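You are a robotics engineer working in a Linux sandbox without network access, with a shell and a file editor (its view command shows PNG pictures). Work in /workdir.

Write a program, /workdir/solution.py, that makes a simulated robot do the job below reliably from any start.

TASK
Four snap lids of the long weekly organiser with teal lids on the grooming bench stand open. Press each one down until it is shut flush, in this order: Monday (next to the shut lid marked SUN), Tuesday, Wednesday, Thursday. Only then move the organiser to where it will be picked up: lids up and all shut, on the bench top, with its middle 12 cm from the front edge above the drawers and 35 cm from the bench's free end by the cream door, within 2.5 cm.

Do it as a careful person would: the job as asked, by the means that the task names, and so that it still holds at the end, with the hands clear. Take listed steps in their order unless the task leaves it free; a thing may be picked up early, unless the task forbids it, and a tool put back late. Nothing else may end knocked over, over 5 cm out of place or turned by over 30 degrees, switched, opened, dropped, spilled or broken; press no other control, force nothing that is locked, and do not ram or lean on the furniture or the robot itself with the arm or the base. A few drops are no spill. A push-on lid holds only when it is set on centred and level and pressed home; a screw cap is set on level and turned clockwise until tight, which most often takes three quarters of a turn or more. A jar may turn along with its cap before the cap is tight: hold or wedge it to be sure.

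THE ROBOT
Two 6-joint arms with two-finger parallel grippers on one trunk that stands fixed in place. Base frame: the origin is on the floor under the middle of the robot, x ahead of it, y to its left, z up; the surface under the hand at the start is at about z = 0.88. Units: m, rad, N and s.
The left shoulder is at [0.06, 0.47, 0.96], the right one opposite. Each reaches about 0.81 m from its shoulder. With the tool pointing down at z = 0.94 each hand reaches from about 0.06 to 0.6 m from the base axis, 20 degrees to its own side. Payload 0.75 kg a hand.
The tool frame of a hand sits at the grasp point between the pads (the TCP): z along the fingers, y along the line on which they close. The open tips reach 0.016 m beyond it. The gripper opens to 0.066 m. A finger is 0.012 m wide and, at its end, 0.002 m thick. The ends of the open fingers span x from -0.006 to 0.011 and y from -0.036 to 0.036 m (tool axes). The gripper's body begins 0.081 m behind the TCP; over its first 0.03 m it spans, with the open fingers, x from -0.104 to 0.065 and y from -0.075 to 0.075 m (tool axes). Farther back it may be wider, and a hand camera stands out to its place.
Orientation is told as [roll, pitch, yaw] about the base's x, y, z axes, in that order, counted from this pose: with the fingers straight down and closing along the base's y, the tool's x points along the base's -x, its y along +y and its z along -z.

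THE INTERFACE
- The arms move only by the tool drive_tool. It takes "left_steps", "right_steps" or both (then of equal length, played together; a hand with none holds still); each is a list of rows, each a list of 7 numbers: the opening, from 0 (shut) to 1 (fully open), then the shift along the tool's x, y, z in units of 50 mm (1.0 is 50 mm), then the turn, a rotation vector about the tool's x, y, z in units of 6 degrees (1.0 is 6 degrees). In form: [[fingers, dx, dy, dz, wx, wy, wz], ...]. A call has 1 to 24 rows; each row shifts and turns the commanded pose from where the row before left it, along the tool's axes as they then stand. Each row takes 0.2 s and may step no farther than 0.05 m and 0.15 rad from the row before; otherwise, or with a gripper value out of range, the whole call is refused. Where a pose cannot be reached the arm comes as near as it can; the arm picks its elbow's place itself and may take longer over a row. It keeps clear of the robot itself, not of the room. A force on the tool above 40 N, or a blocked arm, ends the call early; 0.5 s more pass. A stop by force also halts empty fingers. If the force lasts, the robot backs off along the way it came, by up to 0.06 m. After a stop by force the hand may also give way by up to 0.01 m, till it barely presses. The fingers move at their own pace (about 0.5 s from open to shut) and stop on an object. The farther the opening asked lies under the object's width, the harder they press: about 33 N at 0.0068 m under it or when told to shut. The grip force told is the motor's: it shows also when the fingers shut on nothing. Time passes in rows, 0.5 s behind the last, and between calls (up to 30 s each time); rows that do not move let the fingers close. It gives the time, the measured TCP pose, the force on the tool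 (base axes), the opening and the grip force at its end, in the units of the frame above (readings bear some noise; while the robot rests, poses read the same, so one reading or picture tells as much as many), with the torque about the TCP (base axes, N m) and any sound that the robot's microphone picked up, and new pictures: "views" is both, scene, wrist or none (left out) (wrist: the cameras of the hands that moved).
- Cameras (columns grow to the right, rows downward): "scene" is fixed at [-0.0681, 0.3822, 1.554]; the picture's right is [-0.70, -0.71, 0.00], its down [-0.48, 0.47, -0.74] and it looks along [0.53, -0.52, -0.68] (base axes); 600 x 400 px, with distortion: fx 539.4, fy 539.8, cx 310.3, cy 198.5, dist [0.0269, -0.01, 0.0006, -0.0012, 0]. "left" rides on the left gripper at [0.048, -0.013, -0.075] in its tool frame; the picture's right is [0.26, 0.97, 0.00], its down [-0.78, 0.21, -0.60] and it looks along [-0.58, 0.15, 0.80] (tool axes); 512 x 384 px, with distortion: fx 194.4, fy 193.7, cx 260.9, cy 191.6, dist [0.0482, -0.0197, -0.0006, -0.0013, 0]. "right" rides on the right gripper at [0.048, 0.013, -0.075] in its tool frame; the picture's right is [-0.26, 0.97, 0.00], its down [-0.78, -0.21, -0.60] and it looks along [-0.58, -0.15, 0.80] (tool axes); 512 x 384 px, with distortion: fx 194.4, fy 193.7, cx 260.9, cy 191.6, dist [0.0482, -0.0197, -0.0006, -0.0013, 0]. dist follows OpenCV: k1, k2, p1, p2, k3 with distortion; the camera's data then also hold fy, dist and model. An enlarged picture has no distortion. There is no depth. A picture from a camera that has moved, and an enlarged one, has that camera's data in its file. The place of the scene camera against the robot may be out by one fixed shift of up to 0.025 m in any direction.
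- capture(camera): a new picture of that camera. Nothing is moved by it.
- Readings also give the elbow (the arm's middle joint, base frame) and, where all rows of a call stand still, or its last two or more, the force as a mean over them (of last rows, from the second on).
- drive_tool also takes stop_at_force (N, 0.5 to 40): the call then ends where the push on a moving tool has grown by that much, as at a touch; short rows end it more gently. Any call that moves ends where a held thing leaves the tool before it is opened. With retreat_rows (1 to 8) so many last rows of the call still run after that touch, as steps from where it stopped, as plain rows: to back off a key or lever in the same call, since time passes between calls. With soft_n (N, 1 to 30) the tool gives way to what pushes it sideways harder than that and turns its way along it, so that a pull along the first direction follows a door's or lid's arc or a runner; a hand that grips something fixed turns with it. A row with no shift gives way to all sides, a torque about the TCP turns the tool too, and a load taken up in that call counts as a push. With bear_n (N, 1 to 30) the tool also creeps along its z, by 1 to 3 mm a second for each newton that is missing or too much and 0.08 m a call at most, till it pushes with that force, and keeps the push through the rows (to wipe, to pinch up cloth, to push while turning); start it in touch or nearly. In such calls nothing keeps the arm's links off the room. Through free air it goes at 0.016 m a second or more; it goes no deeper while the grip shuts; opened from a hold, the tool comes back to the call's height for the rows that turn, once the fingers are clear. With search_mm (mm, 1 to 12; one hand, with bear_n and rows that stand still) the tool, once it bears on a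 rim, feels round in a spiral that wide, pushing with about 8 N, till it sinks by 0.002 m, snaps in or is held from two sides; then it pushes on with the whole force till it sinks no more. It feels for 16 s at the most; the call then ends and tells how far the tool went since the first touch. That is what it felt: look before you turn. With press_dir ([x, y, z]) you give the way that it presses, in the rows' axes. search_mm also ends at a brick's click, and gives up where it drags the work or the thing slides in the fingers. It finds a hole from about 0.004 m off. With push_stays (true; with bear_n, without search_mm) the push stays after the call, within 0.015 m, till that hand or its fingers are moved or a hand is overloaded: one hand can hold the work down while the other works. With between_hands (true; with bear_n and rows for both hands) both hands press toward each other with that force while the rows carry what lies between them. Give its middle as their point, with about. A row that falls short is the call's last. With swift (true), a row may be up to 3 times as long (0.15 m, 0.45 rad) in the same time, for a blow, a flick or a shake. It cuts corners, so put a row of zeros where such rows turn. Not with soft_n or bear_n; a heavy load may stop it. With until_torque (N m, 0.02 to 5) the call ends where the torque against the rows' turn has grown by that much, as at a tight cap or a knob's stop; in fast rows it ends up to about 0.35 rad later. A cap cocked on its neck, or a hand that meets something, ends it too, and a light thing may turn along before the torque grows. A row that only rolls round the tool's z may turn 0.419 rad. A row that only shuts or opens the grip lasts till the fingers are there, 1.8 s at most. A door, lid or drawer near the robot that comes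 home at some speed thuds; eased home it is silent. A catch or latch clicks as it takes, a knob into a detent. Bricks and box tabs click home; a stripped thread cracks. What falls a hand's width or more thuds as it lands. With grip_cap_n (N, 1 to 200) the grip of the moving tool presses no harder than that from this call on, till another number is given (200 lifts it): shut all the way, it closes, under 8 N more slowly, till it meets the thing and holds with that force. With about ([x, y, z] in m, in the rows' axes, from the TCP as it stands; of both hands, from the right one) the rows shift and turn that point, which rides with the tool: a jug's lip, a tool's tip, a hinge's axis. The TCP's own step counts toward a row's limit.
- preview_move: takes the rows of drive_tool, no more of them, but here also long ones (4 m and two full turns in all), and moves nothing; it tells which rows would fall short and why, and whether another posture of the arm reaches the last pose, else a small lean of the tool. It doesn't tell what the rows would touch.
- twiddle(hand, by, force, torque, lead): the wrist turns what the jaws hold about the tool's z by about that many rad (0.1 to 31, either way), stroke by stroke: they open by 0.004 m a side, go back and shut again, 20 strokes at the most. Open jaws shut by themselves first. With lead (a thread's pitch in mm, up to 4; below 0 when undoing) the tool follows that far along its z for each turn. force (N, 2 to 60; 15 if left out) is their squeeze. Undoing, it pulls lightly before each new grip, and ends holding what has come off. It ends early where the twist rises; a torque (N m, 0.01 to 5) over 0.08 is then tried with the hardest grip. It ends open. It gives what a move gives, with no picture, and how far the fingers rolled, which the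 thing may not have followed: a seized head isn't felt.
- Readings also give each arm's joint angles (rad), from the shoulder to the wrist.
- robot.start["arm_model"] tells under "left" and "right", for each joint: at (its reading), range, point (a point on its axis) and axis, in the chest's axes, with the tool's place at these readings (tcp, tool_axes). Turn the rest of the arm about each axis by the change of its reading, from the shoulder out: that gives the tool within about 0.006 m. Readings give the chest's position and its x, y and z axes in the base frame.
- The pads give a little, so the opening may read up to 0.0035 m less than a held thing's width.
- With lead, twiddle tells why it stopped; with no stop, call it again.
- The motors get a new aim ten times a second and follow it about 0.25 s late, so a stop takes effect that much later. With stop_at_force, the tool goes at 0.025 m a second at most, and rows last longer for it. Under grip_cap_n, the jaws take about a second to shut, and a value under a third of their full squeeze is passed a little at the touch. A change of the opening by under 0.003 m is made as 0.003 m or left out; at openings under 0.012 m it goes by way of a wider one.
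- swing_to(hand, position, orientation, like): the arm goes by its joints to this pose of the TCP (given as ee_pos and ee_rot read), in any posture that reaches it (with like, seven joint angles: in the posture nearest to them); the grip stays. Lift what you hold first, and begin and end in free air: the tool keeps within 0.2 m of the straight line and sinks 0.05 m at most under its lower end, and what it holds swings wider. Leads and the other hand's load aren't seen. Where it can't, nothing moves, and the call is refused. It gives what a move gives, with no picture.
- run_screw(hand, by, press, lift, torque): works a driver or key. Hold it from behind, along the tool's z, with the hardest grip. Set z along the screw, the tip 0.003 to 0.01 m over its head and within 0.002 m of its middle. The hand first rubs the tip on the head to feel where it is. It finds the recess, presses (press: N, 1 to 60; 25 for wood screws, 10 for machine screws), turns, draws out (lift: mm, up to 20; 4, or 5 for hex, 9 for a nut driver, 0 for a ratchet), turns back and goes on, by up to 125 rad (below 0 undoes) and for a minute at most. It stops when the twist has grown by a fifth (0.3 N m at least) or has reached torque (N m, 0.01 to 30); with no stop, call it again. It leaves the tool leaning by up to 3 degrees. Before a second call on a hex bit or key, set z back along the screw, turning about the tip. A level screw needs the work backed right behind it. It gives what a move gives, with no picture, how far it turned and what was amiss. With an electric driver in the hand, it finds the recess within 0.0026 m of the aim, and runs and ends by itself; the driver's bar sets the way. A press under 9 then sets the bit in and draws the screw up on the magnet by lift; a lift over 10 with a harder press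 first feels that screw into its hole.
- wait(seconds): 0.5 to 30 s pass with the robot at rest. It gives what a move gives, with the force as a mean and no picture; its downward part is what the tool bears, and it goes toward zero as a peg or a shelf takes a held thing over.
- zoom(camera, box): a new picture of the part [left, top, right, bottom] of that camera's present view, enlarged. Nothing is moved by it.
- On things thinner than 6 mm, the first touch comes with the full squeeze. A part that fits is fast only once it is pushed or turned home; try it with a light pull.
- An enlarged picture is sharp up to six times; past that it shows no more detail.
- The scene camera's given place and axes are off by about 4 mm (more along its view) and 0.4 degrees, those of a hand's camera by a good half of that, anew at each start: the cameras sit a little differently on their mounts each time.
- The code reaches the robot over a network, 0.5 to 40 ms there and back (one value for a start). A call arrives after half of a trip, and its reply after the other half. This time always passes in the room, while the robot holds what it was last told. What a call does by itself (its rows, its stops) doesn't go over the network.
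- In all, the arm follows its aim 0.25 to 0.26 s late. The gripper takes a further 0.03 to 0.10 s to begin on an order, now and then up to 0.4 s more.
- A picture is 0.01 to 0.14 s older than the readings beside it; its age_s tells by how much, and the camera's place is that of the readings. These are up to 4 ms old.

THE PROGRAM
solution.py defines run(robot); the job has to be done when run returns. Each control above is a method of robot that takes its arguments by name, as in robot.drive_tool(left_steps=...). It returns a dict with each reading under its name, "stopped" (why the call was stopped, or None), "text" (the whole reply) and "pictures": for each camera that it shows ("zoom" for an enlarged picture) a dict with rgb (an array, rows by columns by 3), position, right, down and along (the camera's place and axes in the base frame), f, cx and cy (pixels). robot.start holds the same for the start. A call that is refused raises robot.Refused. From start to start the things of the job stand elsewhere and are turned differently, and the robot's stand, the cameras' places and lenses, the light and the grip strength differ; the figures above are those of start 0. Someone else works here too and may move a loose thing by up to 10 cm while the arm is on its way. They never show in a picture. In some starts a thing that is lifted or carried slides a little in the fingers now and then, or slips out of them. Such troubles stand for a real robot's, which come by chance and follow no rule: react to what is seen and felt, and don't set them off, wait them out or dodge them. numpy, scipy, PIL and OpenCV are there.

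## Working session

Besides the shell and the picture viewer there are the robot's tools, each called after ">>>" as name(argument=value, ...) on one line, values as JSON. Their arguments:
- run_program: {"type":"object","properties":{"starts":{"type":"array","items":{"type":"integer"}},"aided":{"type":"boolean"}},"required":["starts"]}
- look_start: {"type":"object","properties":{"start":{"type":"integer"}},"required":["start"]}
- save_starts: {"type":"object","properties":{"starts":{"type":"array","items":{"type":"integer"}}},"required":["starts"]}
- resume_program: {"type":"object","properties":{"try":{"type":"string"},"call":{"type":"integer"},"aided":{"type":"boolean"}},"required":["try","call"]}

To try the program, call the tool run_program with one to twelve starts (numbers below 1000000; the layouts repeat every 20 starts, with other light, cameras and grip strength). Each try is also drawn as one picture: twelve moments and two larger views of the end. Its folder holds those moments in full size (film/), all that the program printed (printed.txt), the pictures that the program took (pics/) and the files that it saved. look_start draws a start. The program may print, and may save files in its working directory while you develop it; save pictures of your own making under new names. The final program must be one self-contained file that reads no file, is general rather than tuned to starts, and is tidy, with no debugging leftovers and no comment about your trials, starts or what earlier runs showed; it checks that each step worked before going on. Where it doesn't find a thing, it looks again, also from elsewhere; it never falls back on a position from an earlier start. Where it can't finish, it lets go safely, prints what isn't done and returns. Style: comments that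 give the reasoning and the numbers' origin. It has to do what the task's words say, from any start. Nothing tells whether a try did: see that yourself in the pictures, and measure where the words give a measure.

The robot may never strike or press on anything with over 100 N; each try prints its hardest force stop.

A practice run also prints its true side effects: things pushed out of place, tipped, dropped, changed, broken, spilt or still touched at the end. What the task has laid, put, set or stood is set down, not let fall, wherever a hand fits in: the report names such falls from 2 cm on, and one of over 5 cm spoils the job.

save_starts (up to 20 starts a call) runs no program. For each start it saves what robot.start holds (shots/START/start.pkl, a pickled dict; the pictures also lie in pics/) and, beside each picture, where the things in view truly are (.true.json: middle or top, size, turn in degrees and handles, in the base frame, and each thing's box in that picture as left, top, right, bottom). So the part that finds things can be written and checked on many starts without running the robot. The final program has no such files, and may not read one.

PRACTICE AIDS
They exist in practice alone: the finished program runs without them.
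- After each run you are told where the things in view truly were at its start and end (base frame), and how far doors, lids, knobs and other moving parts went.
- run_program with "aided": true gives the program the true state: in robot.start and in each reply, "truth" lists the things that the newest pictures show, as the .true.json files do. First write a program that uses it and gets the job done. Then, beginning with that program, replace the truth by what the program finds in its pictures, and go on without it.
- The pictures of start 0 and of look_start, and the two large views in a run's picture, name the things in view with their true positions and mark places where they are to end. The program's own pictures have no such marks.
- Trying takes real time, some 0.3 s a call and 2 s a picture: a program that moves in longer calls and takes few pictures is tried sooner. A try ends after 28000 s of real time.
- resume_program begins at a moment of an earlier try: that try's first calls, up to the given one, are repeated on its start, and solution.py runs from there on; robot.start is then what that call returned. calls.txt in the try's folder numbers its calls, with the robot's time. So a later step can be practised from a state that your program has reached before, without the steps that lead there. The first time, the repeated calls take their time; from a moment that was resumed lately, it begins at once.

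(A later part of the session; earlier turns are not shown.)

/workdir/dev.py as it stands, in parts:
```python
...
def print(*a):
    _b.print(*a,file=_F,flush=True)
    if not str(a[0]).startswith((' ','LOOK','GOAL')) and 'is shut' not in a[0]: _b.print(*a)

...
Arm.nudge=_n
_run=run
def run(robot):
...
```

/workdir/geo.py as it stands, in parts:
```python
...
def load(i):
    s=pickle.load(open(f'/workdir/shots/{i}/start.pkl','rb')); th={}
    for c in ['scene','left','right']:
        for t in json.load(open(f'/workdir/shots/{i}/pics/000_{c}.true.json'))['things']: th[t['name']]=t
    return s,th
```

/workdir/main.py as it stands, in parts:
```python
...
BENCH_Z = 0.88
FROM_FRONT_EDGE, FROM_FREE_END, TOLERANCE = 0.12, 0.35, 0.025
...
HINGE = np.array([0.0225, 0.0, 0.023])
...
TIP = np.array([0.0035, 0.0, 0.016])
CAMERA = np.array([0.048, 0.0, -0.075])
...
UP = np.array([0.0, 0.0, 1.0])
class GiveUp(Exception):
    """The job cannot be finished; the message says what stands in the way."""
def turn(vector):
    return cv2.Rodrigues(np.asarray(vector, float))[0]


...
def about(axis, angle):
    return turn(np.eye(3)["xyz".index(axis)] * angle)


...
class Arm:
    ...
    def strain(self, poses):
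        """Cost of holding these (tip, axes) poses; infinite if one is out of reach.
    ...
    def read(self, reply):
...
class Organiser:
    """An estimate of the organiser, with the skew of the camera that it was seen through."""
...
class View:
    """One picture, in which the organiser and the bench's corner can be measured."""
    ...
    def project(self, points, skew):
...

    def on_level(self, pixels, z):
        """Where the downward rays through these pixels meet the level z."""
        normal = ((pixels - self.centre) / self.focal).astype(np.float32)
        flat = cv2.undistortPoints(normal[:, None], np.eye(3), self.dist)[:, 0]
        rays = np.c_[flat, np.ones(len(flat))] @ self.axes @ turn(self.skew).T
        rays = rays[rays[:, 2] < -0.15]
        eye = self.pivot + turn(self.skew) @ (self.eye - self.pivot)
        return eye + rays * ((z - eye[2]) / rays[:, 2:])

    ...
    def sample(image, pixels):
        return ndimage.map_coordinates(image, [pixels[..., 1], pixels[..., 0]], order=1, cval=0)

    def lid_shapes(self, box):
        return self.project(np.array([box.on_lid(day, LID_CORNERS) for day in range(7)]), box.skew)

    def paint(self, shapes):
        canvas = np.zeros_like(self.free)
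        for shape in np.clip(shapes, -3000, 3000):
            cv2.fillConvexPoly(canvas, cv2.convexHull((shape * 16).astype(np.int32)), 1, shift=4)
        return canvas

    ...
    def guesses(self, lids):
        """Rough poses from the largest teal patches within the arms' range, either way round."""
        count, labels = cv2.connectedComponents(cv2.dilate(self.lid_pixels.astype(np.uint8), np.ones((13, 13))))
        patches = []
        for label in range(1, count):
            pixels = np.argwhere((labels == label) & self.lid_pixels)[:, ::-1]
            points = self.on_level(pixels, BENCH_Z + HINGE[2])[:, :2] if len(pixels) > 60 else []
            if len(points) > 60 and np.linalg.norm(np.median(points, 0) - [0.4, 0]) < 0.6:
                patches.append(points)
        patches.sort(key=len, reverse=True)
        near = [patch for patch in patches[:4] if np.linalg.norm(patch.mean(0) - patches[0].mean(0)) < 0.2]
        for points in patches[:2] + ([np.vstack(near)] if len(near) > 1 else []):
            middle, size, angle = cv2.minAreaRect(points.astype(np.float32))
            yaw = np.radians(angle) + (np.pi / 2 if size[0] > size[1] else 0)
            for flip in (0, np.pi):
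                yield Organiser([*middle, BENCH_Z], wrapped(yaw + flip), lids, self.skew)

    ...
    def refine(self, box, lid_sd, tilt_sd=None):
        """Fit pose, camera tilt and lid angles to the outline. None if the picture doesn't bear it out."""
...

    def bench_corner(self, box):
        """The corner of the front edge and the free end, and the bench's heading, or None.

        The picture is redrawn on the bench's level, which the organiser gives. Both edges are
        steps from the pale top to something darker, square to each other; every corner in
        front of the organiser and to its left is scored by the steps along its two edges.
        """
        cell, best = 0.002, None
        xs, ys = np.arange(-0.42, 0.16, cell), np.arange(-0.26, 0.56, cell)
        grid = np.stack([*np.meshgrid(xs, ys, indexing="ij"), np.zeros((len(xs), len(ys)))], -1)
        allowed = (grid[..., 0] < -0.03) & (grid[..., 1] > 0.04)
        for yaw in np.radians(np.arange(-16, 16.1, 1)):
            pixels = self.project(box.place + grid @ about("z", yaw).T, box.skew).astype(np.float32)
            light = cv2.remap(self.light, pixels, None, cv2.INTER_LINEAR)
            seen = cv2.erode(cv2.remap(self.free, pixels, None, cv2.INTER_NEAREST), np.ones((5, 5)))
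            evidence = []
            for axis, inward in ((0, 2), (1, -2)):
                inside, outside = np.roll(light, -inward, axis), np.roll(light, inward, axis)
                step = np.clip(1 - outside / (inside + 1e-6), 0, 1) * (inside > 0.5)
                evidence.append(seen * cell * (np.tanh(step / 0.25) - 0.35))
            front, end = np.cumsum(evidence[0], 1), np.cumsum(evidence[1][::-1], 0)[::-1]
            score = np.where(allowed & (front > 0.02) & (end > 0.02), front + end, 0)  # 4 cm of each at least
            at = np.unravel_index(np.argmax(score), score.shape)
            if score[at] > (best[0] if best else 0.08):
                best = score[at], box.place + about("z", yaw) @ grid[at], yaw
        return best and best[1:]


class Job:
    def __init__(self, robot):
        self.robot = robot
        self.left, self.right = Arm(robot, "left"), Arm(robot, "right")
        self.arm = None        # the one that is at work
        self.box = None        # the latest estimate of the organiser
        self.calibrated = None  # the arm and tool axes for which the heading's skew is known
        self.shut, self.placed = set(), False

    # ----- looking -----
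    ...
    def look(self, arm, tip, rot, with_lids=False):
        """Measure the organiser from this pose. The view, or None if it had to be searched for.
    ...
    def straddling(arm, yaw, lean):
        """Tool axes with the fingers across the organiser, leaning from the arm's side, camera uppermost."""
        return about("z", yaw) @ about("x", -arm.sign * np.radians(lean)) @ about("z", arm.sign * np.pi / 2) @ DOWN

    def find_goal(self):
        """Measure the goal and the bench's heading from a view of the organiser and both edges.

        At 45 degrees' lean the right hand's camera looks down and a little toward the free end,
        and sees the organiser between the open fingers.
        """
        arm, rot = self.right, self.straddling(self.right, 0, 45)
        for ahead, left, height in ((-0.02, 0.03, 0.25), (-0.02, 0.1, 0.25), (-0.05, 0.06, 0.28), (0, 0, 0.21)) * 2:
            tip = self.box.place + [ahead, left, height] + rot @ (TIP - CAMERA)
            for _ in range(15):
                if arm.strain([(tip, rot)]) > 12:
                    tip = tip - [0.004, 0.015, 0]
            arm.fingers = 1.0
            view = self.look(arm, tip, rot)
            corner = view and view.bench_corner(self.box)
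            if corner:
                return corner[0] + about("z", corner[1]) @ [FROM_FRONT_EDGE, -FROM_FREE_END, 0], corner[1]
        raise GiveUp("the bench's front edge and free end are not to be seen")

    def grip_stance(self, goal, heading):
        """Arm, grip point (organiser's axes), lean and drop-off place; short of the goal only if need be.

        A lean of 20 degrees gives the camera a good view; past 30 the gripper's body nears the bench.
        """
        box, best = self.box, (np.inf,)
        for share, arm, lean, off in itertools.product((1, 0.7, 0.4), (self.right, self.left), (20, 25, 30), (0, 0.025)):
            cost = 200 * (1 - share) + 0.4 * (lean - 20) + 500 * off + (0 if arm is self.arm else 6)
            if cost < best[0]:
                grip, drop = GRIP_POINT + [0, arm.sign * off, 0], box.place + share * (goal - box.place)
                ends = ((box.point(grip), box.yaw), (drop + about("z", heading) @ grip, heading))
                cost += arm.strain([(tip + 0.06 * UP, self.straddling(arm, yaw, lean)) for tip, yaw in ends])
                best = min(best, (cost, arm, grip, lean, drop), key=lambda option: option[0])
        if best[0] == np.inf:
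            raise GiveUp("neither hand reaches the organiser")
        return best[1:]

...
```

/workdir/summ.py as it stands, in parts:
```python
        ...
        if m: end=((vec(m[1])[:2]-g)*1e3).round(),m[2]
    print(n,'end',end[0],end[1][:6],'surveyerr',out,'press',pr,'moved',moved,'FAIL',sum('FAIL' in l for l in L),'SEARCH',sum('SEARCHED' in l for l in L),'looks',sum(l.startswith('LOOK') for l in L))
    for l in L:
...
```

```bash
cd /workdir && grep -B1 GOAL runs/011_start4/dev.txt | cut -c1-170; grep -B1 GOAL runs/011_start10/dev.txt| cut -c1-170; grep -B1 GOAL runs/011_start7/dev.txt| cut -c1-170; ls runs/011_start10/pics | tr '\n' ' '; grep -n "both" runs/011_start10/calls.txt | cut -c1-100
```

```text
LOOK r t80.7 lean 45 d [-6.9  0.5 -2. ] -0.3 skew [ 0.5 -1.2  4.6] lids [-0.1 -0.   0.4  0.5  0.4  0.2 -0.1] TRUE [ 0.41  -0.034  0.88 ] 1 tilt 0 [-0. -0. -0.  0.] 
GOAL [ 0.3331 -0.146   0.878 ] -3.0 rel [ -70.  -112.5]
--
LOOK r t119.8 lean 45 d [-10.2   0.1  -3.6] 0.2 skew [0.6 0.2 4.9] lids [-0.1  0.3  0.4  0.5  0.3  0.2 -0.1] TRUE [ 0.344 -0.144  0.88 ] -3 tilt 0 [-0. -0. -0. -0.] 
GOAL [ 0.3538 -0.1419  0.8764] 0.0 rel [20.  2.]
--
LOOK r t154.7 lean 45 d [-19.1   0.   -3.1] -0.4 skew [0.7 3.9 4.8] lids [-0.1  0.4  0.5  0.4  0.4  0.2 -0.1] TRUE [ 0.367 -0.141  0.88 ] 0 tilt 0 [-0. -0. -0. -0.] 
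GOAL [ 0.2805 -0.1433  0.8769] -10.0 rel [-67.4  -2.3]
--
LOOK r t193.0 lean 45 d [-5.2  3.7 -4.6] 1.0 skew [ 1.  -1.4  5.3] lids [-0.1  0.6  0.6  0.6  0.5  0.2 -0.1] TRUE [ 0.283 -0.141  0.88 ] -11 tilt 0 [-0. -0. -0. -0.] 
GOAL [ 0.3578 -0.1413  0.8754] 0.0 rel [80. -4.]
--
LOOK r t230.3 lean 45 d [-17.7   0.   -3.6] 0.5 skew [0.7 3.4 5. ] lids [-0.   0.7  0.6  0.6  0.4  0.2 -0.1] TRUE [ 0.366 -0.144  0.88 ] -1 tilt 0 [-0. -0. -0. -0.] 
GOAL [ 0.2815 -0.1424  0.8764] -10.0 rel [-66.7   1.6]
--
LOOK r t267.6 lean 45 d [ 6.1  1.5 -1.6] 0.7 skew [ 0.  -6.   5.7] lids [-0.   0.7  0.8  0.7  0.5  0.3 -0.1] TRUE [ 0.284 -0.144  0.88 ] -11 tilt 0 [-0. -0. -0. -0.] 
GOAL [ 0.3741 -0.143   0.8784] 1.0 rel [84.  -0.5]
--
LOOK r t305.1 lean 45 d [ 4.  -0.4 -1.7] 0.5 skew [ 0.4 -5.8  4.9] lids [ 0.   0.2  0.2  0.2  0.3  0.3 -0.1] TRUE [ 0.375 -0.143  0.88 ] 0 tilt 0 [-0. -0. -0. -0.] 
GOAL [ 0.3771 -0.1494  0.8783] 1.0 rel [-1.9 -6. ]
LOOK r t73.2 lean 45 d [-12.5   5.5 -15.3] -0.1 skew [ 5.4  4.6 -2.2] lids [ 0.   0.6  0.4  0.5  0.3  0.4 -0.1] TRUE [ 0.456 -0.107  0.88 ] 1 tilt 0 [-0. -0. -0. -0.] 
GOAL [ 0.3445 -0.1881  0.8647] -2.0 rel [-99.1 -86.6]
--
LOOK r t112.1 lean 45 d [-11.7   4.7 -14.7] 0.6 skew [ 5.7  3.8 -2.7] lids [ 0.1  0.1  0.2  0.2  0.3  0.4 -0.1] TRUE [ 0.355 -0.195  0.88 ] -4 tilt 0 [-0. -0. -0. -0.] 
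GOAL [ 0.4073 -0.1871  0.8653] 1.0 rel [64.   3.1]
--
LOOK r t150.8 lean 45 d [-13.    4.9 -15. ] 0.3 skew [ 5.7  3.9 -2.7] lids [ 0.1  0.2  0.   0.1  0.2  0.3 -0. ] TRUE [ 0.42 -0.19  0.88] 1 tilt 0 [-0. -0. -0. -0.] 
GOAL [ 0.4051 -0.1871  0.865 ] 1.0 rel [-2. -2.]
LOOK r t97.0 lean 45 d [ 4.   1.3 -8.9] 0.7 skew [ 3.2  0.  -2.9] lids [-0.   0.2  0.4  0.4  0.3  0.2 -0.1] TRUE [0.461 0.008 0.88 ] 1 tilt 0 [-0. -0. -0. -0.] 
GOAL [ 0.4318 -0.1513  0.8711] 1.0 rel [ -33.2 -160.6]
--
LOOK r t132.4 lean 45 d [-2.8  4.1 -8.2] 0.2 skew [ 3.3  1.6 -3.7] lids [ 0.   0.  -0.   0.   0.2  0.2 -0. ] TRUE [ 0.435 -0.153  0.88 ] 0 tilt 0 [-0. -0. -0. -0.] 
GOAL [ 0.4181 -0.1412  0.8718] 1.0 rel [-14.1   7.8]
--
LOOK r t166.0 lean 45 d [-4.1  4.  -8.6] 0.3 skew [ 3.3  2.1 -3.8] lids [ 0.   0.5  0.2  0.2  0.3  0.2 -0. ] TRUE [ 0.419 -0.143  0.88 ] 1 tilt 0 [-0. -0. -0. -0.] 
GOAL [ 0.417  -0.1409  0.8714] 1.0 rel [ 2. -2.]
000_left.json 000_left.png 000_right.json 000_right.png 000_scene.json 000_scene.png 006_right.json 006_right.png 006_scene.json 006_scene.png 008_right.json 008_right.png 010_right.json 010_right.png 019_right.json 019_right.png 022_right.json 022_right.png 024_right.json 024_right.png 034_right.json 034_right.png 036_right.json 036_right.png 038_right.json 038_right.png 049_right.json 049_right.png 052_right.json 052_right.png 054_right.json 054_right.png 064_right.json 064_right.png 068_right.json 068_right.png 068_scene.json 068_scene.png 071_right.json 071_right.png 071_scene.json 071_scene.png 074_right.json 074_right.png 080_right.json 080_right.png 083_right.json 083_right.png 085_right.json 085_right.png 087_right.json 087_right.png 096_right.json 096_right.png 096_scene.json 096_scene.png 100_right.json 100_right.png 100_scene.json 100_scene.png 103_right.json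 103_right.png 103_scene.json 103_scene.png 106_right.json 106_right.png 112_right.json 112_right.png 114_right.json 114_right.png 116_right.json 116_right.png 118_right.json 118_right.png 129_right.json 129_right.png 129_scene.json 129_scene.png 133_right.json 133_right.png 133_scene.json 133_scene.png 136_scene.json 136_scene.png 
```

```bash
cd /workdir && ls runs/011_start4/pics | grep scene.png | tr '\n' ' '; python - <<'E'
from PIL import Image
import glob
a=[Image.open(f'runs/011_start10/pics/{n}.png') for n in ('068_right','100_right','068_scene')]
sc=sorted(glob.glob('runs/011_start4/pics/*scene.png'))
print(sc)
b=[Image.open(sc[2].replace('scene.png','right.png')),Image.open(sc[2])]
W=Image.new('RGB',(1624,800))
W.paste(a[0],(0,0));W.paste(a[1],(512,0));W.paste(a[2],(1024,0));W.paste(b[0],(0,400));W.paste(b[1],(1024,400))
W.save('v.png')
E
```

```text
000_scene.png 006_scene.png 037_scene.png 056_scene.png 072_scene.png 074_scene.png 100_scene.png 103_scene.png 106_scene.png 130_scene.png 133_scene.png 136_scene.png 159_scene.png 162_scene.png 165_scene.png 188_scene.png 191_scene.png 194_scene.png 216_scene.png 219_scene.png 222_scene.png 243_scene.png 247_scene.png 250_scene.png ['runs/011_start4/pics/000_scene.png', 'runs/011_start4/pics/006_scene.png', 'runs/011_start4/pics/037_scene.png', 'runs/011_start4/pics/056_scene.png', 'runs/011_start4/pics/072_scene.png', 'runs/011_start4/pics/074_scene.png', 'runs/011_start4/pics/100_scene.png', 'runs/011_start4/pics/103_scene.png', 'runs/011_start4/pics/106_scene.png', 'runs/011_start4/pics/130_scene.png', 'runs/011_start4/pics/133_scene.png', 'runs/011_start4/pics/136_scene.png', 'runs/011_start4/pics/159_scene.png', 'runs/011_start4/pics/162_scene.png', 'runs/011_start4/pics/165_scene.png', 'runs/011_start4/pics/188_scene.png',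 'runs/011_start4/pics/191_scene.png', 'runs/011_start4/pics/194_scene.png', 'runs/011_start4/pics/216_scene.png', 'runs/011_start4/pics/219_scene.png', 'runs/011_start4/pics/222_scene.png', 'runs/011_start4/pics/243_scene.png', 'runs/011_start4/pics/247_scene.png', 'runs/011_start4/pics/250_scene.png']Traceback (most recent call last):
  File "<stdin>", line 6, in <module>
    fp = builtins.open(filename, "rb")
FileNotFoundError: [Errno 2] No such file or directory: 'runs/011_start4/pics/037_right.png'
```

View /workdir/v.png

```text
The path /workdir/v.png does not exist. Please provide a valid path.
```

```bash
cd /workdir && python - <<'E'
from PIL import Image
a=[Image.open(f'runs/011_start10/pics/{n}.png') for n in ('068_right','100_right','068_scene')]
b=[Image.open(f'runs/011_start4/pics/{n}.png') for n in ('072_right','133_right','072_scene')]
W=Image.new('RGB',(1624,800))
for r,l in enumerate((a,b)):
    for c,i in enumerate(l): W.paste(i,(512*c,400*r))
W.save('v.png')
E
```

```text
(no output)
```

View /workdir/v.png

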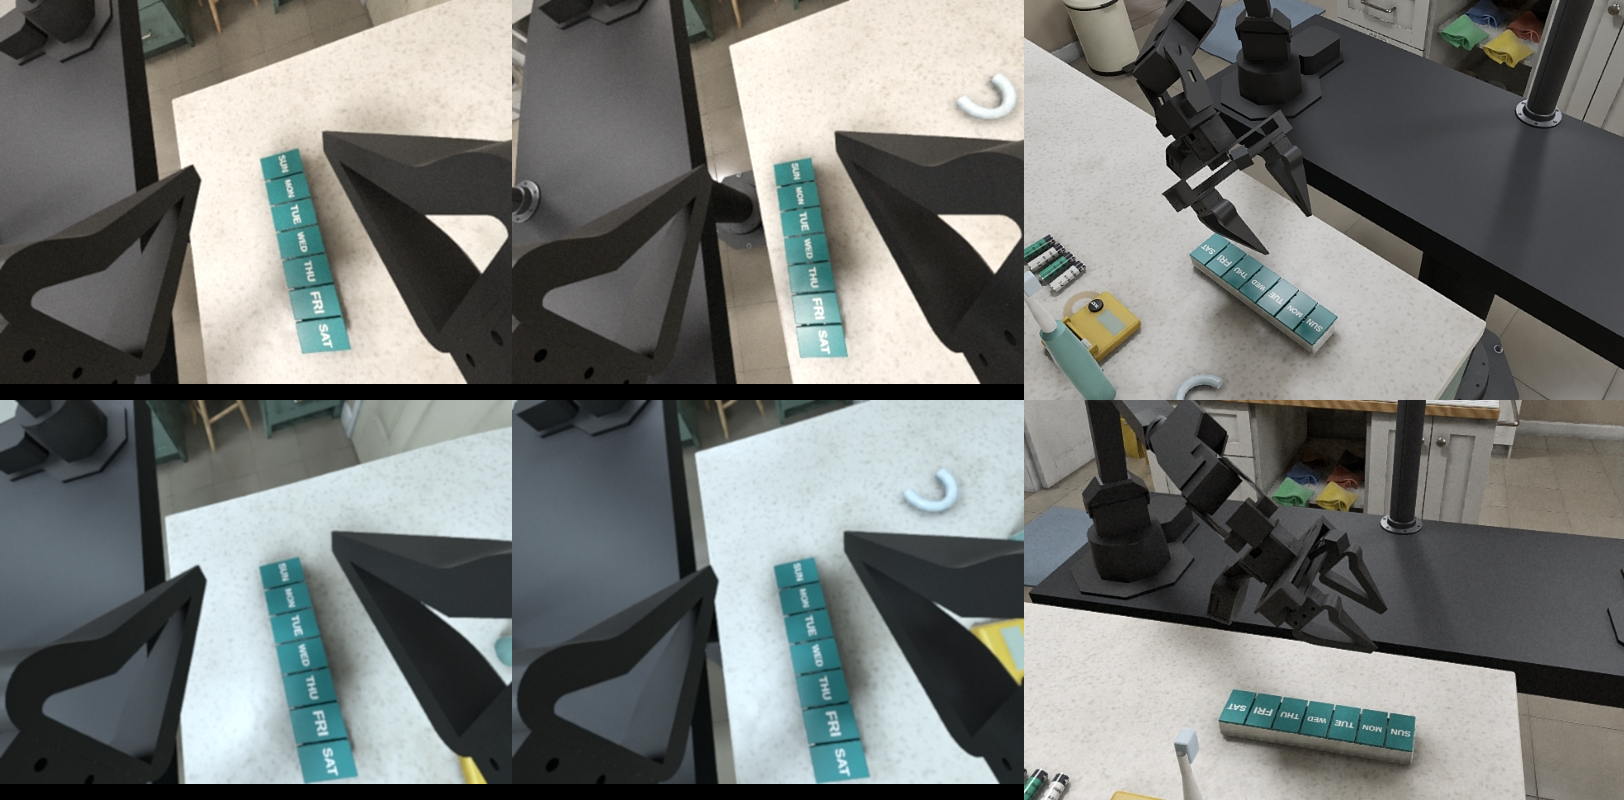

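```bash
cd /workdir && cat > rep.py <<'E'
import pickle,glob,json,re,numpy as np,cv2,importlib,sys
from PIL import Image
import main as M
T={0:(.58,-.13),1:(.63,-.18),2:(.58,-.18),3:(.58,-.23),4:(.58,-.18),5:(.58,-.18),6:(.63,-.23),7:(.63,-.18),8:(.58,-.23),9:(.58,-.28),10:(.63,-.23),11:(.63,-.28),12:(.58,-.23),13:(.58,-.23),14:(.58,-.18),15:(.58,-.13),16:(.63,-.28),17:(.58,-.18),18:(.58,-.28),19:(.58,-.18)}
def pic(path):
    j=json.load(open(path[:-4]+'.json')); j['rgb']=np.array(Image.open(path).convert('RGB')); return j
if __name__=='__main__':
    print(json.load(open('runs/011_start10/pics/068_right.json')))
    L=pickle.load(open('runs/011_start10/log.pkl','rb'))
    print(len(L)); print(L[66][1]['text']); print(open('runs/011_start10/calls.txt').read().split('\n')[60:70])
E
python rep.py | cut -c1-900
```

```text
{'position': [0.4558, -0.0709, 1.1293], 'right': [0.9715, -0.1696, -0.166], 'down': [-0.182, -0.9813, -0.0628], 'along': [-0.1522, 0.0912, -0.9841], 'f': 194.4, 'cx': 260.9, 'cy': 191.6, 'fy': 193.7, 'dist': [0.0482, -0.0197, -0.0006, -0.0013, 0], 'model': 'radial', 'age_s': 0.053}
109
time_s: 85.8
left_ee_pos: [0.2835, 0.5211, 1.0948]
left_ee_rot: [-0.017, 0.002, -0.005]
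left_contact_force: [-0.3, -0.3, 0.0]
left_mean force: [-0.78, -0.12, -0.12]
left_moment: [0.0, 0.01, -0.02]
left_opening: 0.0659
left_grasp_force: 0.0
left_joint angles: [-0.239, -0.417, 0.0, 1.868, 0.017, 1.698, -0.243]
left_elbow: [-0.0049, 0.4541, 1.2582]
right_ee_pos: [0.449, -0.1149, 0.8903]
right_ee_rot: [0.03, 0.262, -1.501]
right_contact_force: [-4.5, -5.4, 4.4]
right_mean force: [-4.72, -3.85, 5.24]
right_moment: [0.05, -0.06, -0.04]
right_opening: 0.0478
right_grasp_force: 12.2
right_joint angles: [0.665, 0.553, 0.0, 1.36, 0.229, 1.065, 2.075]
right_elbow: [0.2239, -0.341, 1.1841]
right joints allow a turn about the tool's z of: [0.873, -5.061]
chest position: [-0.0001, 0.0001, 0.9601]
chest axes: [[1.0, 0.0, 0.0001], [0.0, 1.0, 0.0], [-0.0001, 0.0, 1.0]]
['61 78.7 s drive_tool', '62 79.4 s drive_tool', '63 80.9 s drive_tool', '64 82.8 s drive_tool', '65 85.8 s drive_tool', '66 87.1 s drive_tool', '67 87.1 s capture', '68 90.3 s drive_tool', '69 90.3 s capture', '70 92.6 s drive_tool']
```

```bash
cd /workdir && cat > rep.py <<'E'
import pickle,glob,json,re,numpy as np,cv2,importlib,sys,types
from PIL import Image
from scipy.spatial.transform import Rotation
import main as M
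T={0:(.58,-.13),1:(.63,-.18),2:(.58,-.18),3:(.58,-.23),4:(.58,-.18),5:(.58,-.18),6:(.63,-.23),7:(.63,-.18),8:(.58,-.23),9:(.58,-.28),10:(.63,-.23),11:(.63,-.28),12:(.58,-.23),13:(.58,-.23),14:(.58,-.18),15:(.58,-.13),16:(.63,-.28),17:(.58,-.18),18:(.58,-.28),19:(.58,-.18)}
def pic(path):
    j=json.load(open(path[:-4]+'.json')); j['rgb']=np.array(Image.open(path).convert('RGB')); return j
def vec(s): return np.array([float(x) for x in s.split()])
def surveys(pattern):
    """yield name, n, view, box (as estimated), true box place, scene picture"""
    for d in sorted(glob.glob('runs/'+pattern)):
        n=int(d.split('start')[1]); L=pickle.load(open(d+'/log.pkl','rb')); txt=open(d+'/dev.txt').read().split('\n')
        P=[(p,json.load(open(p[:-4]+'.json'))) for p in sorted(glob.glob(d+'/pics/*_right.png'))]
        for i,l in enumerate(txt):
            if not l.startswith('GOAL'): continue
            m=re.match(r'LOOK r t(\S+) lean \d+ d \[(.*?)\] (\S+) skew \[(.*?)\].*TRUE \[(.*?)\] (\S+)',txt[i-1])
            side,r,_=[e for e in L if e[1]['time_s']==float(m[1])][0]
            R=Rotation.from_euler('xyz',r['right_ee_rot']).as_matrix()@M.DOWN; tcp=np.array(r['right_ee_pos'])
            cam=tcp+R@[.048,.013,-.075]
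            p=min(P,key=lambda e:np.linalg.norm(e[1]['position']-cam))[0]
            arm=types.SimpleNamespace(tip=tcp+R@M.TIP,tcp_now=tcp,rot_read=R,opening=r['right_opening'],skew=np.radians(vec(m[4])))
            true=vec(m[5]); box=M.Organiser(true+vec(m[2])/1e3,np.radians(float(m[6])+float(m[3])),np.zeros(7),arm.skew)
            v=M.View(pic(p),arm); box=v.refine(box,0.003) or box
            yield p,n,v,box,true,np.r_[np.array(T[n%20])+[-.33,.38],.88]
if __name__=='__main__':
    ims=[]
    for p,n,v,box,true,corner in surveys(sys.argv[1]):
        c=v.bench_corner(box)
        if c is None: print(p,'None'); err=np.array([99,99])
        else: err=((c[0]-box.place)-(corner-true))[:2]*1e3; print(p,err.round(),np.degrees(c[1]).round(1))
        if np.abs(err).max()>float(sys.argv[2]):
            im=pic(p)['rgb'].copy(); im[v.free==0]=im[v.free==0]//2+np.uint8([100,0,0])
            if c is not None:
              for way in ([.4,0,0],[0,-.5,0]):
                px=v.project(c[0]+np.linspace(0,1,60)[:,None]*(M.about('z',c[1])@way),box.skew)
                cv2.polylines(im,[px.astype(np.int32)],False,(255,255,0))
            ims.append(im)
    ims=ims[:6]
    while len(ims)%3: ims.append(ims[0]*0)
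    if ims: Image.fromarray(np.vstack([np.hstack(ims[i:i+3]) for i in range(0,len(ims),3)])).save('v.png')
E
python rep.py '011_*' 20
```

```text
runs/011_start10/pics/068_right.png [-51.  10.] -2.0
runs/011_start10/pics/100_right.png [-9.  6.] 1.0
runs/011_start10/pics/133_right.png [-8.  8.] 1.0
runs/011_start11/pics/071_right.png [0. 2.] 0.0
runs/011_start11/pics/102_right.png [1. 3.] 0.0
runs/011_start12/pics/075_right.png [-7. 10.] -2.0
runs/011_start12/pics/107_right.png [-6. 12.] 0.0
runs/011_start2/pics/082_right.png [-3.  2.] 0.0
runs/011_start2/pics/114_right.png [-6.  3.] 1.0
runs/011_start3/pics/069_right.png [-9.  8.] -2.0
runs/011_start3/pics/101_right.png [-8.  7.] 1.0
runs/011_start4/pics/072_right.png [-16.  20.] -6.0
runs/011_start4/pics/103_right.png [ 0. 11.] -2.0
runs/011_start4/pics/133_right.png [-9. 25.] -10.0
runs/011_start4/pics/162_right.png [-7.  7.] 0.0
runs/011_start4/pics/191_right.png [-10.  22.] -9.0
runs/011_start4/pics/219_right.png [-8.  5.] 1.0
runs/011_start4/pics/247_right.png [-1.  3.] 1.0
runs/011_start5/pics/075_right.png [-1.  2.] 0.0
runs/011_start5/pics/108_right.png [-5. -2.] 1.0
runs/011_start7/pics/096_right.png [ 2. -5.] 1.0
runs/011_start7/pics/122_right.png [-5.  3.] 1.0
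runs/011_start7/pics/150_right.png [-1.  3.] 0.0
```

View /workdir/v.png

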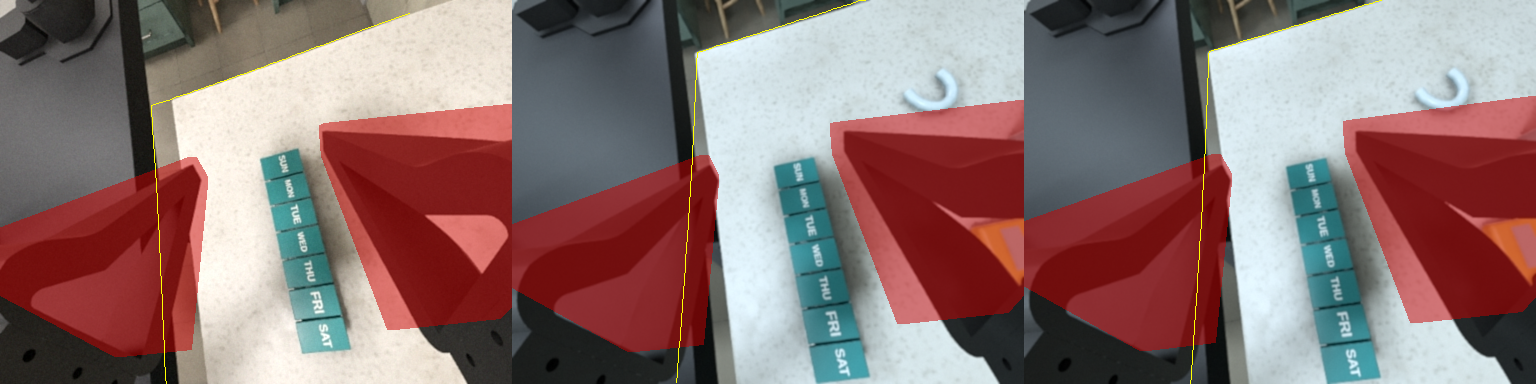

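```bash
cd /workdir && python - <<'E'
s=open('main.py').read()
a=s.index('    def bench_corner'); b=s.index('class Job:')
s=s[:a]+'''    def bench_edge(self, box, outward):
        """Pixels on the straight line where, going outward from the organiser, the pale top first ends."""
        out, side = np.meshgrid(np.arange(0, 0.6, 0.002), np.arange(-0.5, 0.5, 0.004))
        pixels = self.project(box.place + out[..., None] * outward + side[..., None] * np.cross(UP, outward), box.skew)
        light, free = self.sample(self.light, pixels), self.sample(self.free, pixels) > 0
        own = self.sample(cv2.dilate(self.paint(self.lid_shapes(box)), np.ones((21, 21))), pixels) > 0
        # Speckles and shadows take less than a fifth of the light within 12 mm; the floor takes more.
        inside, outside = np.roll(light, 3, 1), np.roll(light, -3, 1)
        inside[:, :3] = light[:, :3]
        step = (outside < 0.8 * inside) & (inside > 0.6)
        first = np.argmax(~own & (step | (light < 0.5) | ~free), 1)[:, None]
        line, span = np.arange(len(first))[:, None], np.minimum(first + np.arange(10), out.shape[1] - 1)
        good = (step & np.roll(~own, 1, 1))[line, first][:, 0] & free[line, span].all(1)
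        drop = -np.gradient(light, axis=1)[line, span]
        weight = np.maximum(drop - 0.6 * drop.max(1, keepdims=True), 0)[..., None] + 1e-9
        points = (np.dstack([pixels, out, side])[line, span] * weight).sum(1)[good] / weight.sum(1)[good]
        # Things on the bench end some lines early: keep the largest set of points in a row.
        best = np.zeros(len(points), bool)
        for slope in np.arange(-0.35, 0.35, 0.005):
            offsets = points[:, 2] + slope * points[:, 3]
            best = max([best, *(np.abs(offsets - offsets[:, None]) < 0.002)], key=np.sum)
        return points[best, :2]

    def bench_corner(self, box):
        """The organiser, the corner of the front edge and the free end, and the bench's heading; or None.

        The organiser gives the scale. It is too narrow to give the camera's tilt about its
        length, so that is fitted anew, to make the two edges square to each other.
        """
        def unpack(v):
            return Organiser(v[:3], v[3], box.lids, [v[4], v[5], box.skew[2]])

        def off_edges(v):
            """How far the edges' points lie from the corner, across each edge."""
            return [((self.on_level(pixels, v[2], unpack(v).skew) - [*v[6:8], 0]) @ about("z", v[8]))[:, axis]
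                    for axis, pixels in enumerate(edges)]

        def misfit(v):
            return np.r_[0.3 * (self.lid_shapes(unpack(v)) - shapes).ravel(), np.concatenate(off_edges(v)) / 0.002,
                         (v[4:6] - self.skew[:2]) / self.tilt_sd]

        edges = [self.bench_edge(box, outward) for outward in np.array([[-1, 0, 0], [0, 1, 0]])]
        if min(map(len, edges)) < 15:  # 6 cm of each at least
            return None
        shapes = self.lid_shapes(box)
        fit = optimize.least_squares(misfit, np.r_[box.place, box.yaw, box.skew[:2], box.place[:2], 0]).x
        if np.concatenate(off_edges(fit)).std() > 0.002 or np.linalg.norm(fit[4:6]) > np.radians(11):
            return None
        return unpack(fit), np.r_[fit[6:8], fit[2]], fit[8]


'''+s[b:]
s=s.replace('''    def on_level(self, pixels, z):''','''    def on_level(self, pixels, z, skew):''')
s=s.replace('''@ self.axes @ turn(self.skew).T''','''@ self.axes @ turn(skew).T''').replace("eye = self.pivot + turn(self.skew) @ (self.eye - self.pivot)","eye = self.pivot + turn(skew) @ (self.eye - self.pivot)")
s=s.replace("self.on_level(pixels, BENCH_Z + HINGE[2])","self.on_level(pixels, BENCH_Z + HINGE[2], self.skew)")
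s=s.replace("normal = ((pixels - self.centre) / self.focal).astype(np.float32)","normal = (pixels - self.centre) / self.focal")
open('main.py','w').write(s)
r=open('rep.py').read()
a=r.index("        c=v.bench_corner(box)")
r=r[:a]+'''        import time; t0=time.time(); c=v.bench_corner(box); dt=time.time()-t0
        E=[v.bench_edge(box,o) for o in np.array([[-1,0,0],[0,1,0]])]
        if c is None: print(p,'None',list(map(len,E))); err=np.array([99,99])
        else:
            g=c[1]+M.about('z',c[2])@[.12,-.35,0]; gt=corner+[.12,-.35,0]
            err=((g-c[0].place)-(gt-true))[:2]*1e3; print(p[5:],'rel',err.round(),'abs',((g-gt)*1e3).round(),np.degrees(c[2]).round(1),'skew',np.degrees(box.skew[:2]).round(1),np.degrees(c[0].skew[:2]).round(1),list(map(len,E)),round(dt,1))
        if np.abs(err).max()>float(sys.argv[2]):
            im=pic(p)['rgb'].copy(); im[v.free==0]=im[v.free==0]//2+np.uint8([100,0,0])
            for e in E:
                for q in e: cv2.circle(im,tuple(q.round().astype(int).tolist()),1,(255,0,255))
            ims.append(im)
    ims=ims[:6]
    while len(ims)%3: ims.append(ims[0]*0)
    if ims: Image.fromarray(np.vstack([np.hstack(ims[i:i+3]) for i in range(0,len(ims),3)])).save('v.png')
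'''
open('rep.py','w').write(r)
E
python rep.py '011_*' 9
```

```text
011_start10/pics/068_right.png rel [ 1. -0.] abs [ -4.   4. -14.] 0.4 skew [5.5 4.6] [4.9 1.8] [40, 41] 0.1
011_start10/pics/100_right.png rel [-1.  8.] abs [ -6.  12. -15.] 0.7 skew [5.9 4.6] [5.6 1.6] [91, 27] 0.1
011_start10/pics/133_right.png rel [1. 4.] abs [ -5.   9. -15.] 0.6 skew [5.9 3.8] [5.5 1.1] [95, 40] 0.1
011_start11/pics/071_right.png rel [ 2. -0.] abs [ 0.  0. -1.] 0.2 skew [1.5 0.7] [ 1.3 -0.6] [43, 38] 0.1
011_start11/pics/102_right.png rel [-0.  2.] abs [-4.  2. -1.] 0.3 skew [ 1.4 -0.1] [1.2 0.2] [98, 27] 0.1
011_start12/pics/075_right.png rel [ 2. -0.] abs [ 3. -5. -3.] 0.5 skew [1.  1.4] [ 0.4 -1.2] [30, 39] 0.1
011_start12/pics/107_right.png rel [0. 4.] abs [ 0.  1. -3.] 0.2 skew [0.7 2.6] [ 0.3 -1.1] [88, 26] 0.1
011_start2/pics/082_right.png rel [ 3. -1.] abs [ 3. -3.  3.] 0.8 skew [0.9 1. ] [ 0.7 -0.8] [35, 39] 0.1
011_start2/pics/114_right.png rel [0. 3.] abs [-1.  3.  3.] 0.9 skew [0.5 0.7] [ 0.5 -0.6] [96, 16] 0.1
011_start3/pics/069_right.png rel [ 0. -1.] abs [-1.  4. -6.] 0.6 skew [0.6 4.9] [0.2 1.9] [41, 40] 0.1
011_start3/pics/101_right.png rel [1. 5.] abs [ 0. 11. -7.] 1.2 skew [1.  3.7] [0.8 1.6] [122, 23] 0.1
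011_start4/pics/072_right.png rel [-5. -2.] abs [-5. -4.  0.] -0.4 skew [0.7 1.4] [-0.5 -4.3] [24, 38] 0.1
011_start4/pics/103_right.png rel [-1. -0.] abs [ 1. -1. -2.] 0.3 skew [0.8 1.8] [-0.1 -4.7] [112, 36] 0.1
011_start4/pics/133_right.png rel [-0. -5.] abs [ 0. -7. -1.] -0.1 skew [0.8 4.1] [-0.4 -4.4] [84, 38] 0.1
011_start4/pics/162_right.png rel [-2.  9.] abs [ 0. 12. -4.] 0.9 skew [ 1. -2.] [ 0.5 -4.3] [63, 19] 0.1
011_start4/pics/191_right.png rel [-1. -3.] abs [ 1. -5. -2.] 0.1 skew [0.8 2.5] [-0.3 -4.5] [82, 38] 0.1
011_start4/pics/219_right.png rel [-1.  7.] abs [ 2.  9. -3.] 1.2 skew [ 0.3 -5.7] [ 0.3 -4.9] [67, 20] 0.1
011_start4/pics/247_right.png rel [1. 4.] abs [ 3.  5. -2.] 0.5 skew [ 0.6 -6.7] [ 0.7 -5.1] [70, 37] 0.1
011_start5/pics/075_right.png rel [ 4. -0.] abs [ 8.  2. -2.] 1.0 skew [0.9 0.1] [ 0.7 -1. ] [29, 39] 0.1
011_start5/pics/108_right.png rel [0. 1.] abs [ 4.  1. -1.] 0.6 skew [ 0.3 -0.3] [ 0.3 -0.5] [106, 28] 0.1
011_start7/pics/096_right.png rel [ 4. -1.] abs [  4.   1. -10.] 0.6 skew [3.1 0.1] [3.4 1.4] [46, 41] 0.1
011_start7/pics/122_right.png rel [1. 2.] abs [-2.  6. -8.] 0.6 skew [3.2 2.4] [3.  1.5] [93, 17] 0.1
011_start7/pics/150_right.png rel [ 1. -1.] abs [-2.  2. -8.] 0.3 skew [3.1 2.9] [2.8 1.5] [103, 28] 0.1
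```

```bash
cd /workdir && python - <<'E'
s=open('main.py').read()
a=s.index('    def find_goal'); b=s.index('    def grip_stance')
s=s[:a]+'''    def find_goal(self):
        """Measure the goal and the bench's heading from a view of the organiser and both edges.

        At 45 degrees' lean the right hand's camera looks down and a little toward the free end,
        and sees the organiser between the open fingers. A shadow's rim may pass for an edge,
        but it moves with the arm: a goal counts only if it agrees with one seen before.
        """
        arm, rot = self.right, self.straddling(self.right, 0, 45)
        lookouts = [(-0.05, 0.06, 0.3), (-0.03, 0.04, 0.26), (-0.08, 0.09, 0.3), (-0.05, 0.12, 0.25), (-0.02, 0, 0.22)]
        for offset in lookouts * 2:
            tip = np.r_[self.box.place[:2], BENCH_Z] + offset + rot @ (TIP - CAMERA)
            for _ in range(15):
                if arm.strain([(tip, rot)]) > 12:
                    tip = tip - [0.004, 0.015, 0]
            arm.fingers = 1.0
            view = self.look(arm, tip, rot)
            found = view and view.bench_corner(self.box)
            if found:
                self.box, corner, heading = found
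                arm.skew = self.box.skew
                goal = corner + about("z", heading) @ [FROM_FRONT_EDGE, -FROM_FREE_END, 0]
                agreed = any(np.linalg.norm((goal - other)[:2]) < 0.02 for other in self.goals)
                self.goals.append(goal)
                if agreed:
                    return goal, heading
        raise GiveUp("the bench's front edge and free end cannot be made out")

'''+s[b:]
s=s.replace('''        self.arm = None        # the one that is at work
        self.box = None        # the latest estimate of the organiser
        self.calibrated = None  # the arm and tool axes for which the heading's skew is known
''','''        self.arm = None         # the one that is at work
        self.box = None         # the latest estimate of the organiser
        self.calibrated = None  # the arm and tool axes for which the heading's skew is known
        self.goals = []         # every measurement of the goal so far
''')
open('main.py','w').write(s)
d=open('dev.py').read()
d=d.replace("_run=run","""_bc=View.bench_corner
def _c(s,box):
    c=_bc(s,box); print('  CORNER',c and (c[1].round(3),np.degrees(c[2]).round(1),np.degrees(c[0].skew).round(1)),[len(s.bench_edge(box,o)) for o in np.array([[-1,0,0],[0,1,0]])]); return c
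View.bench_corner=_c
_run=run""")
open('dev.py','w').write(d)
E
sed -i "s/'looks',sum/'nocorner',sum('CORNER None' in l for l in L),'looks',sum/" summ.py
cat main.py dev.py > solution.py; python -c "import ast;ast.parse(open('solution.py').read())"
```

```text
(no output)
```

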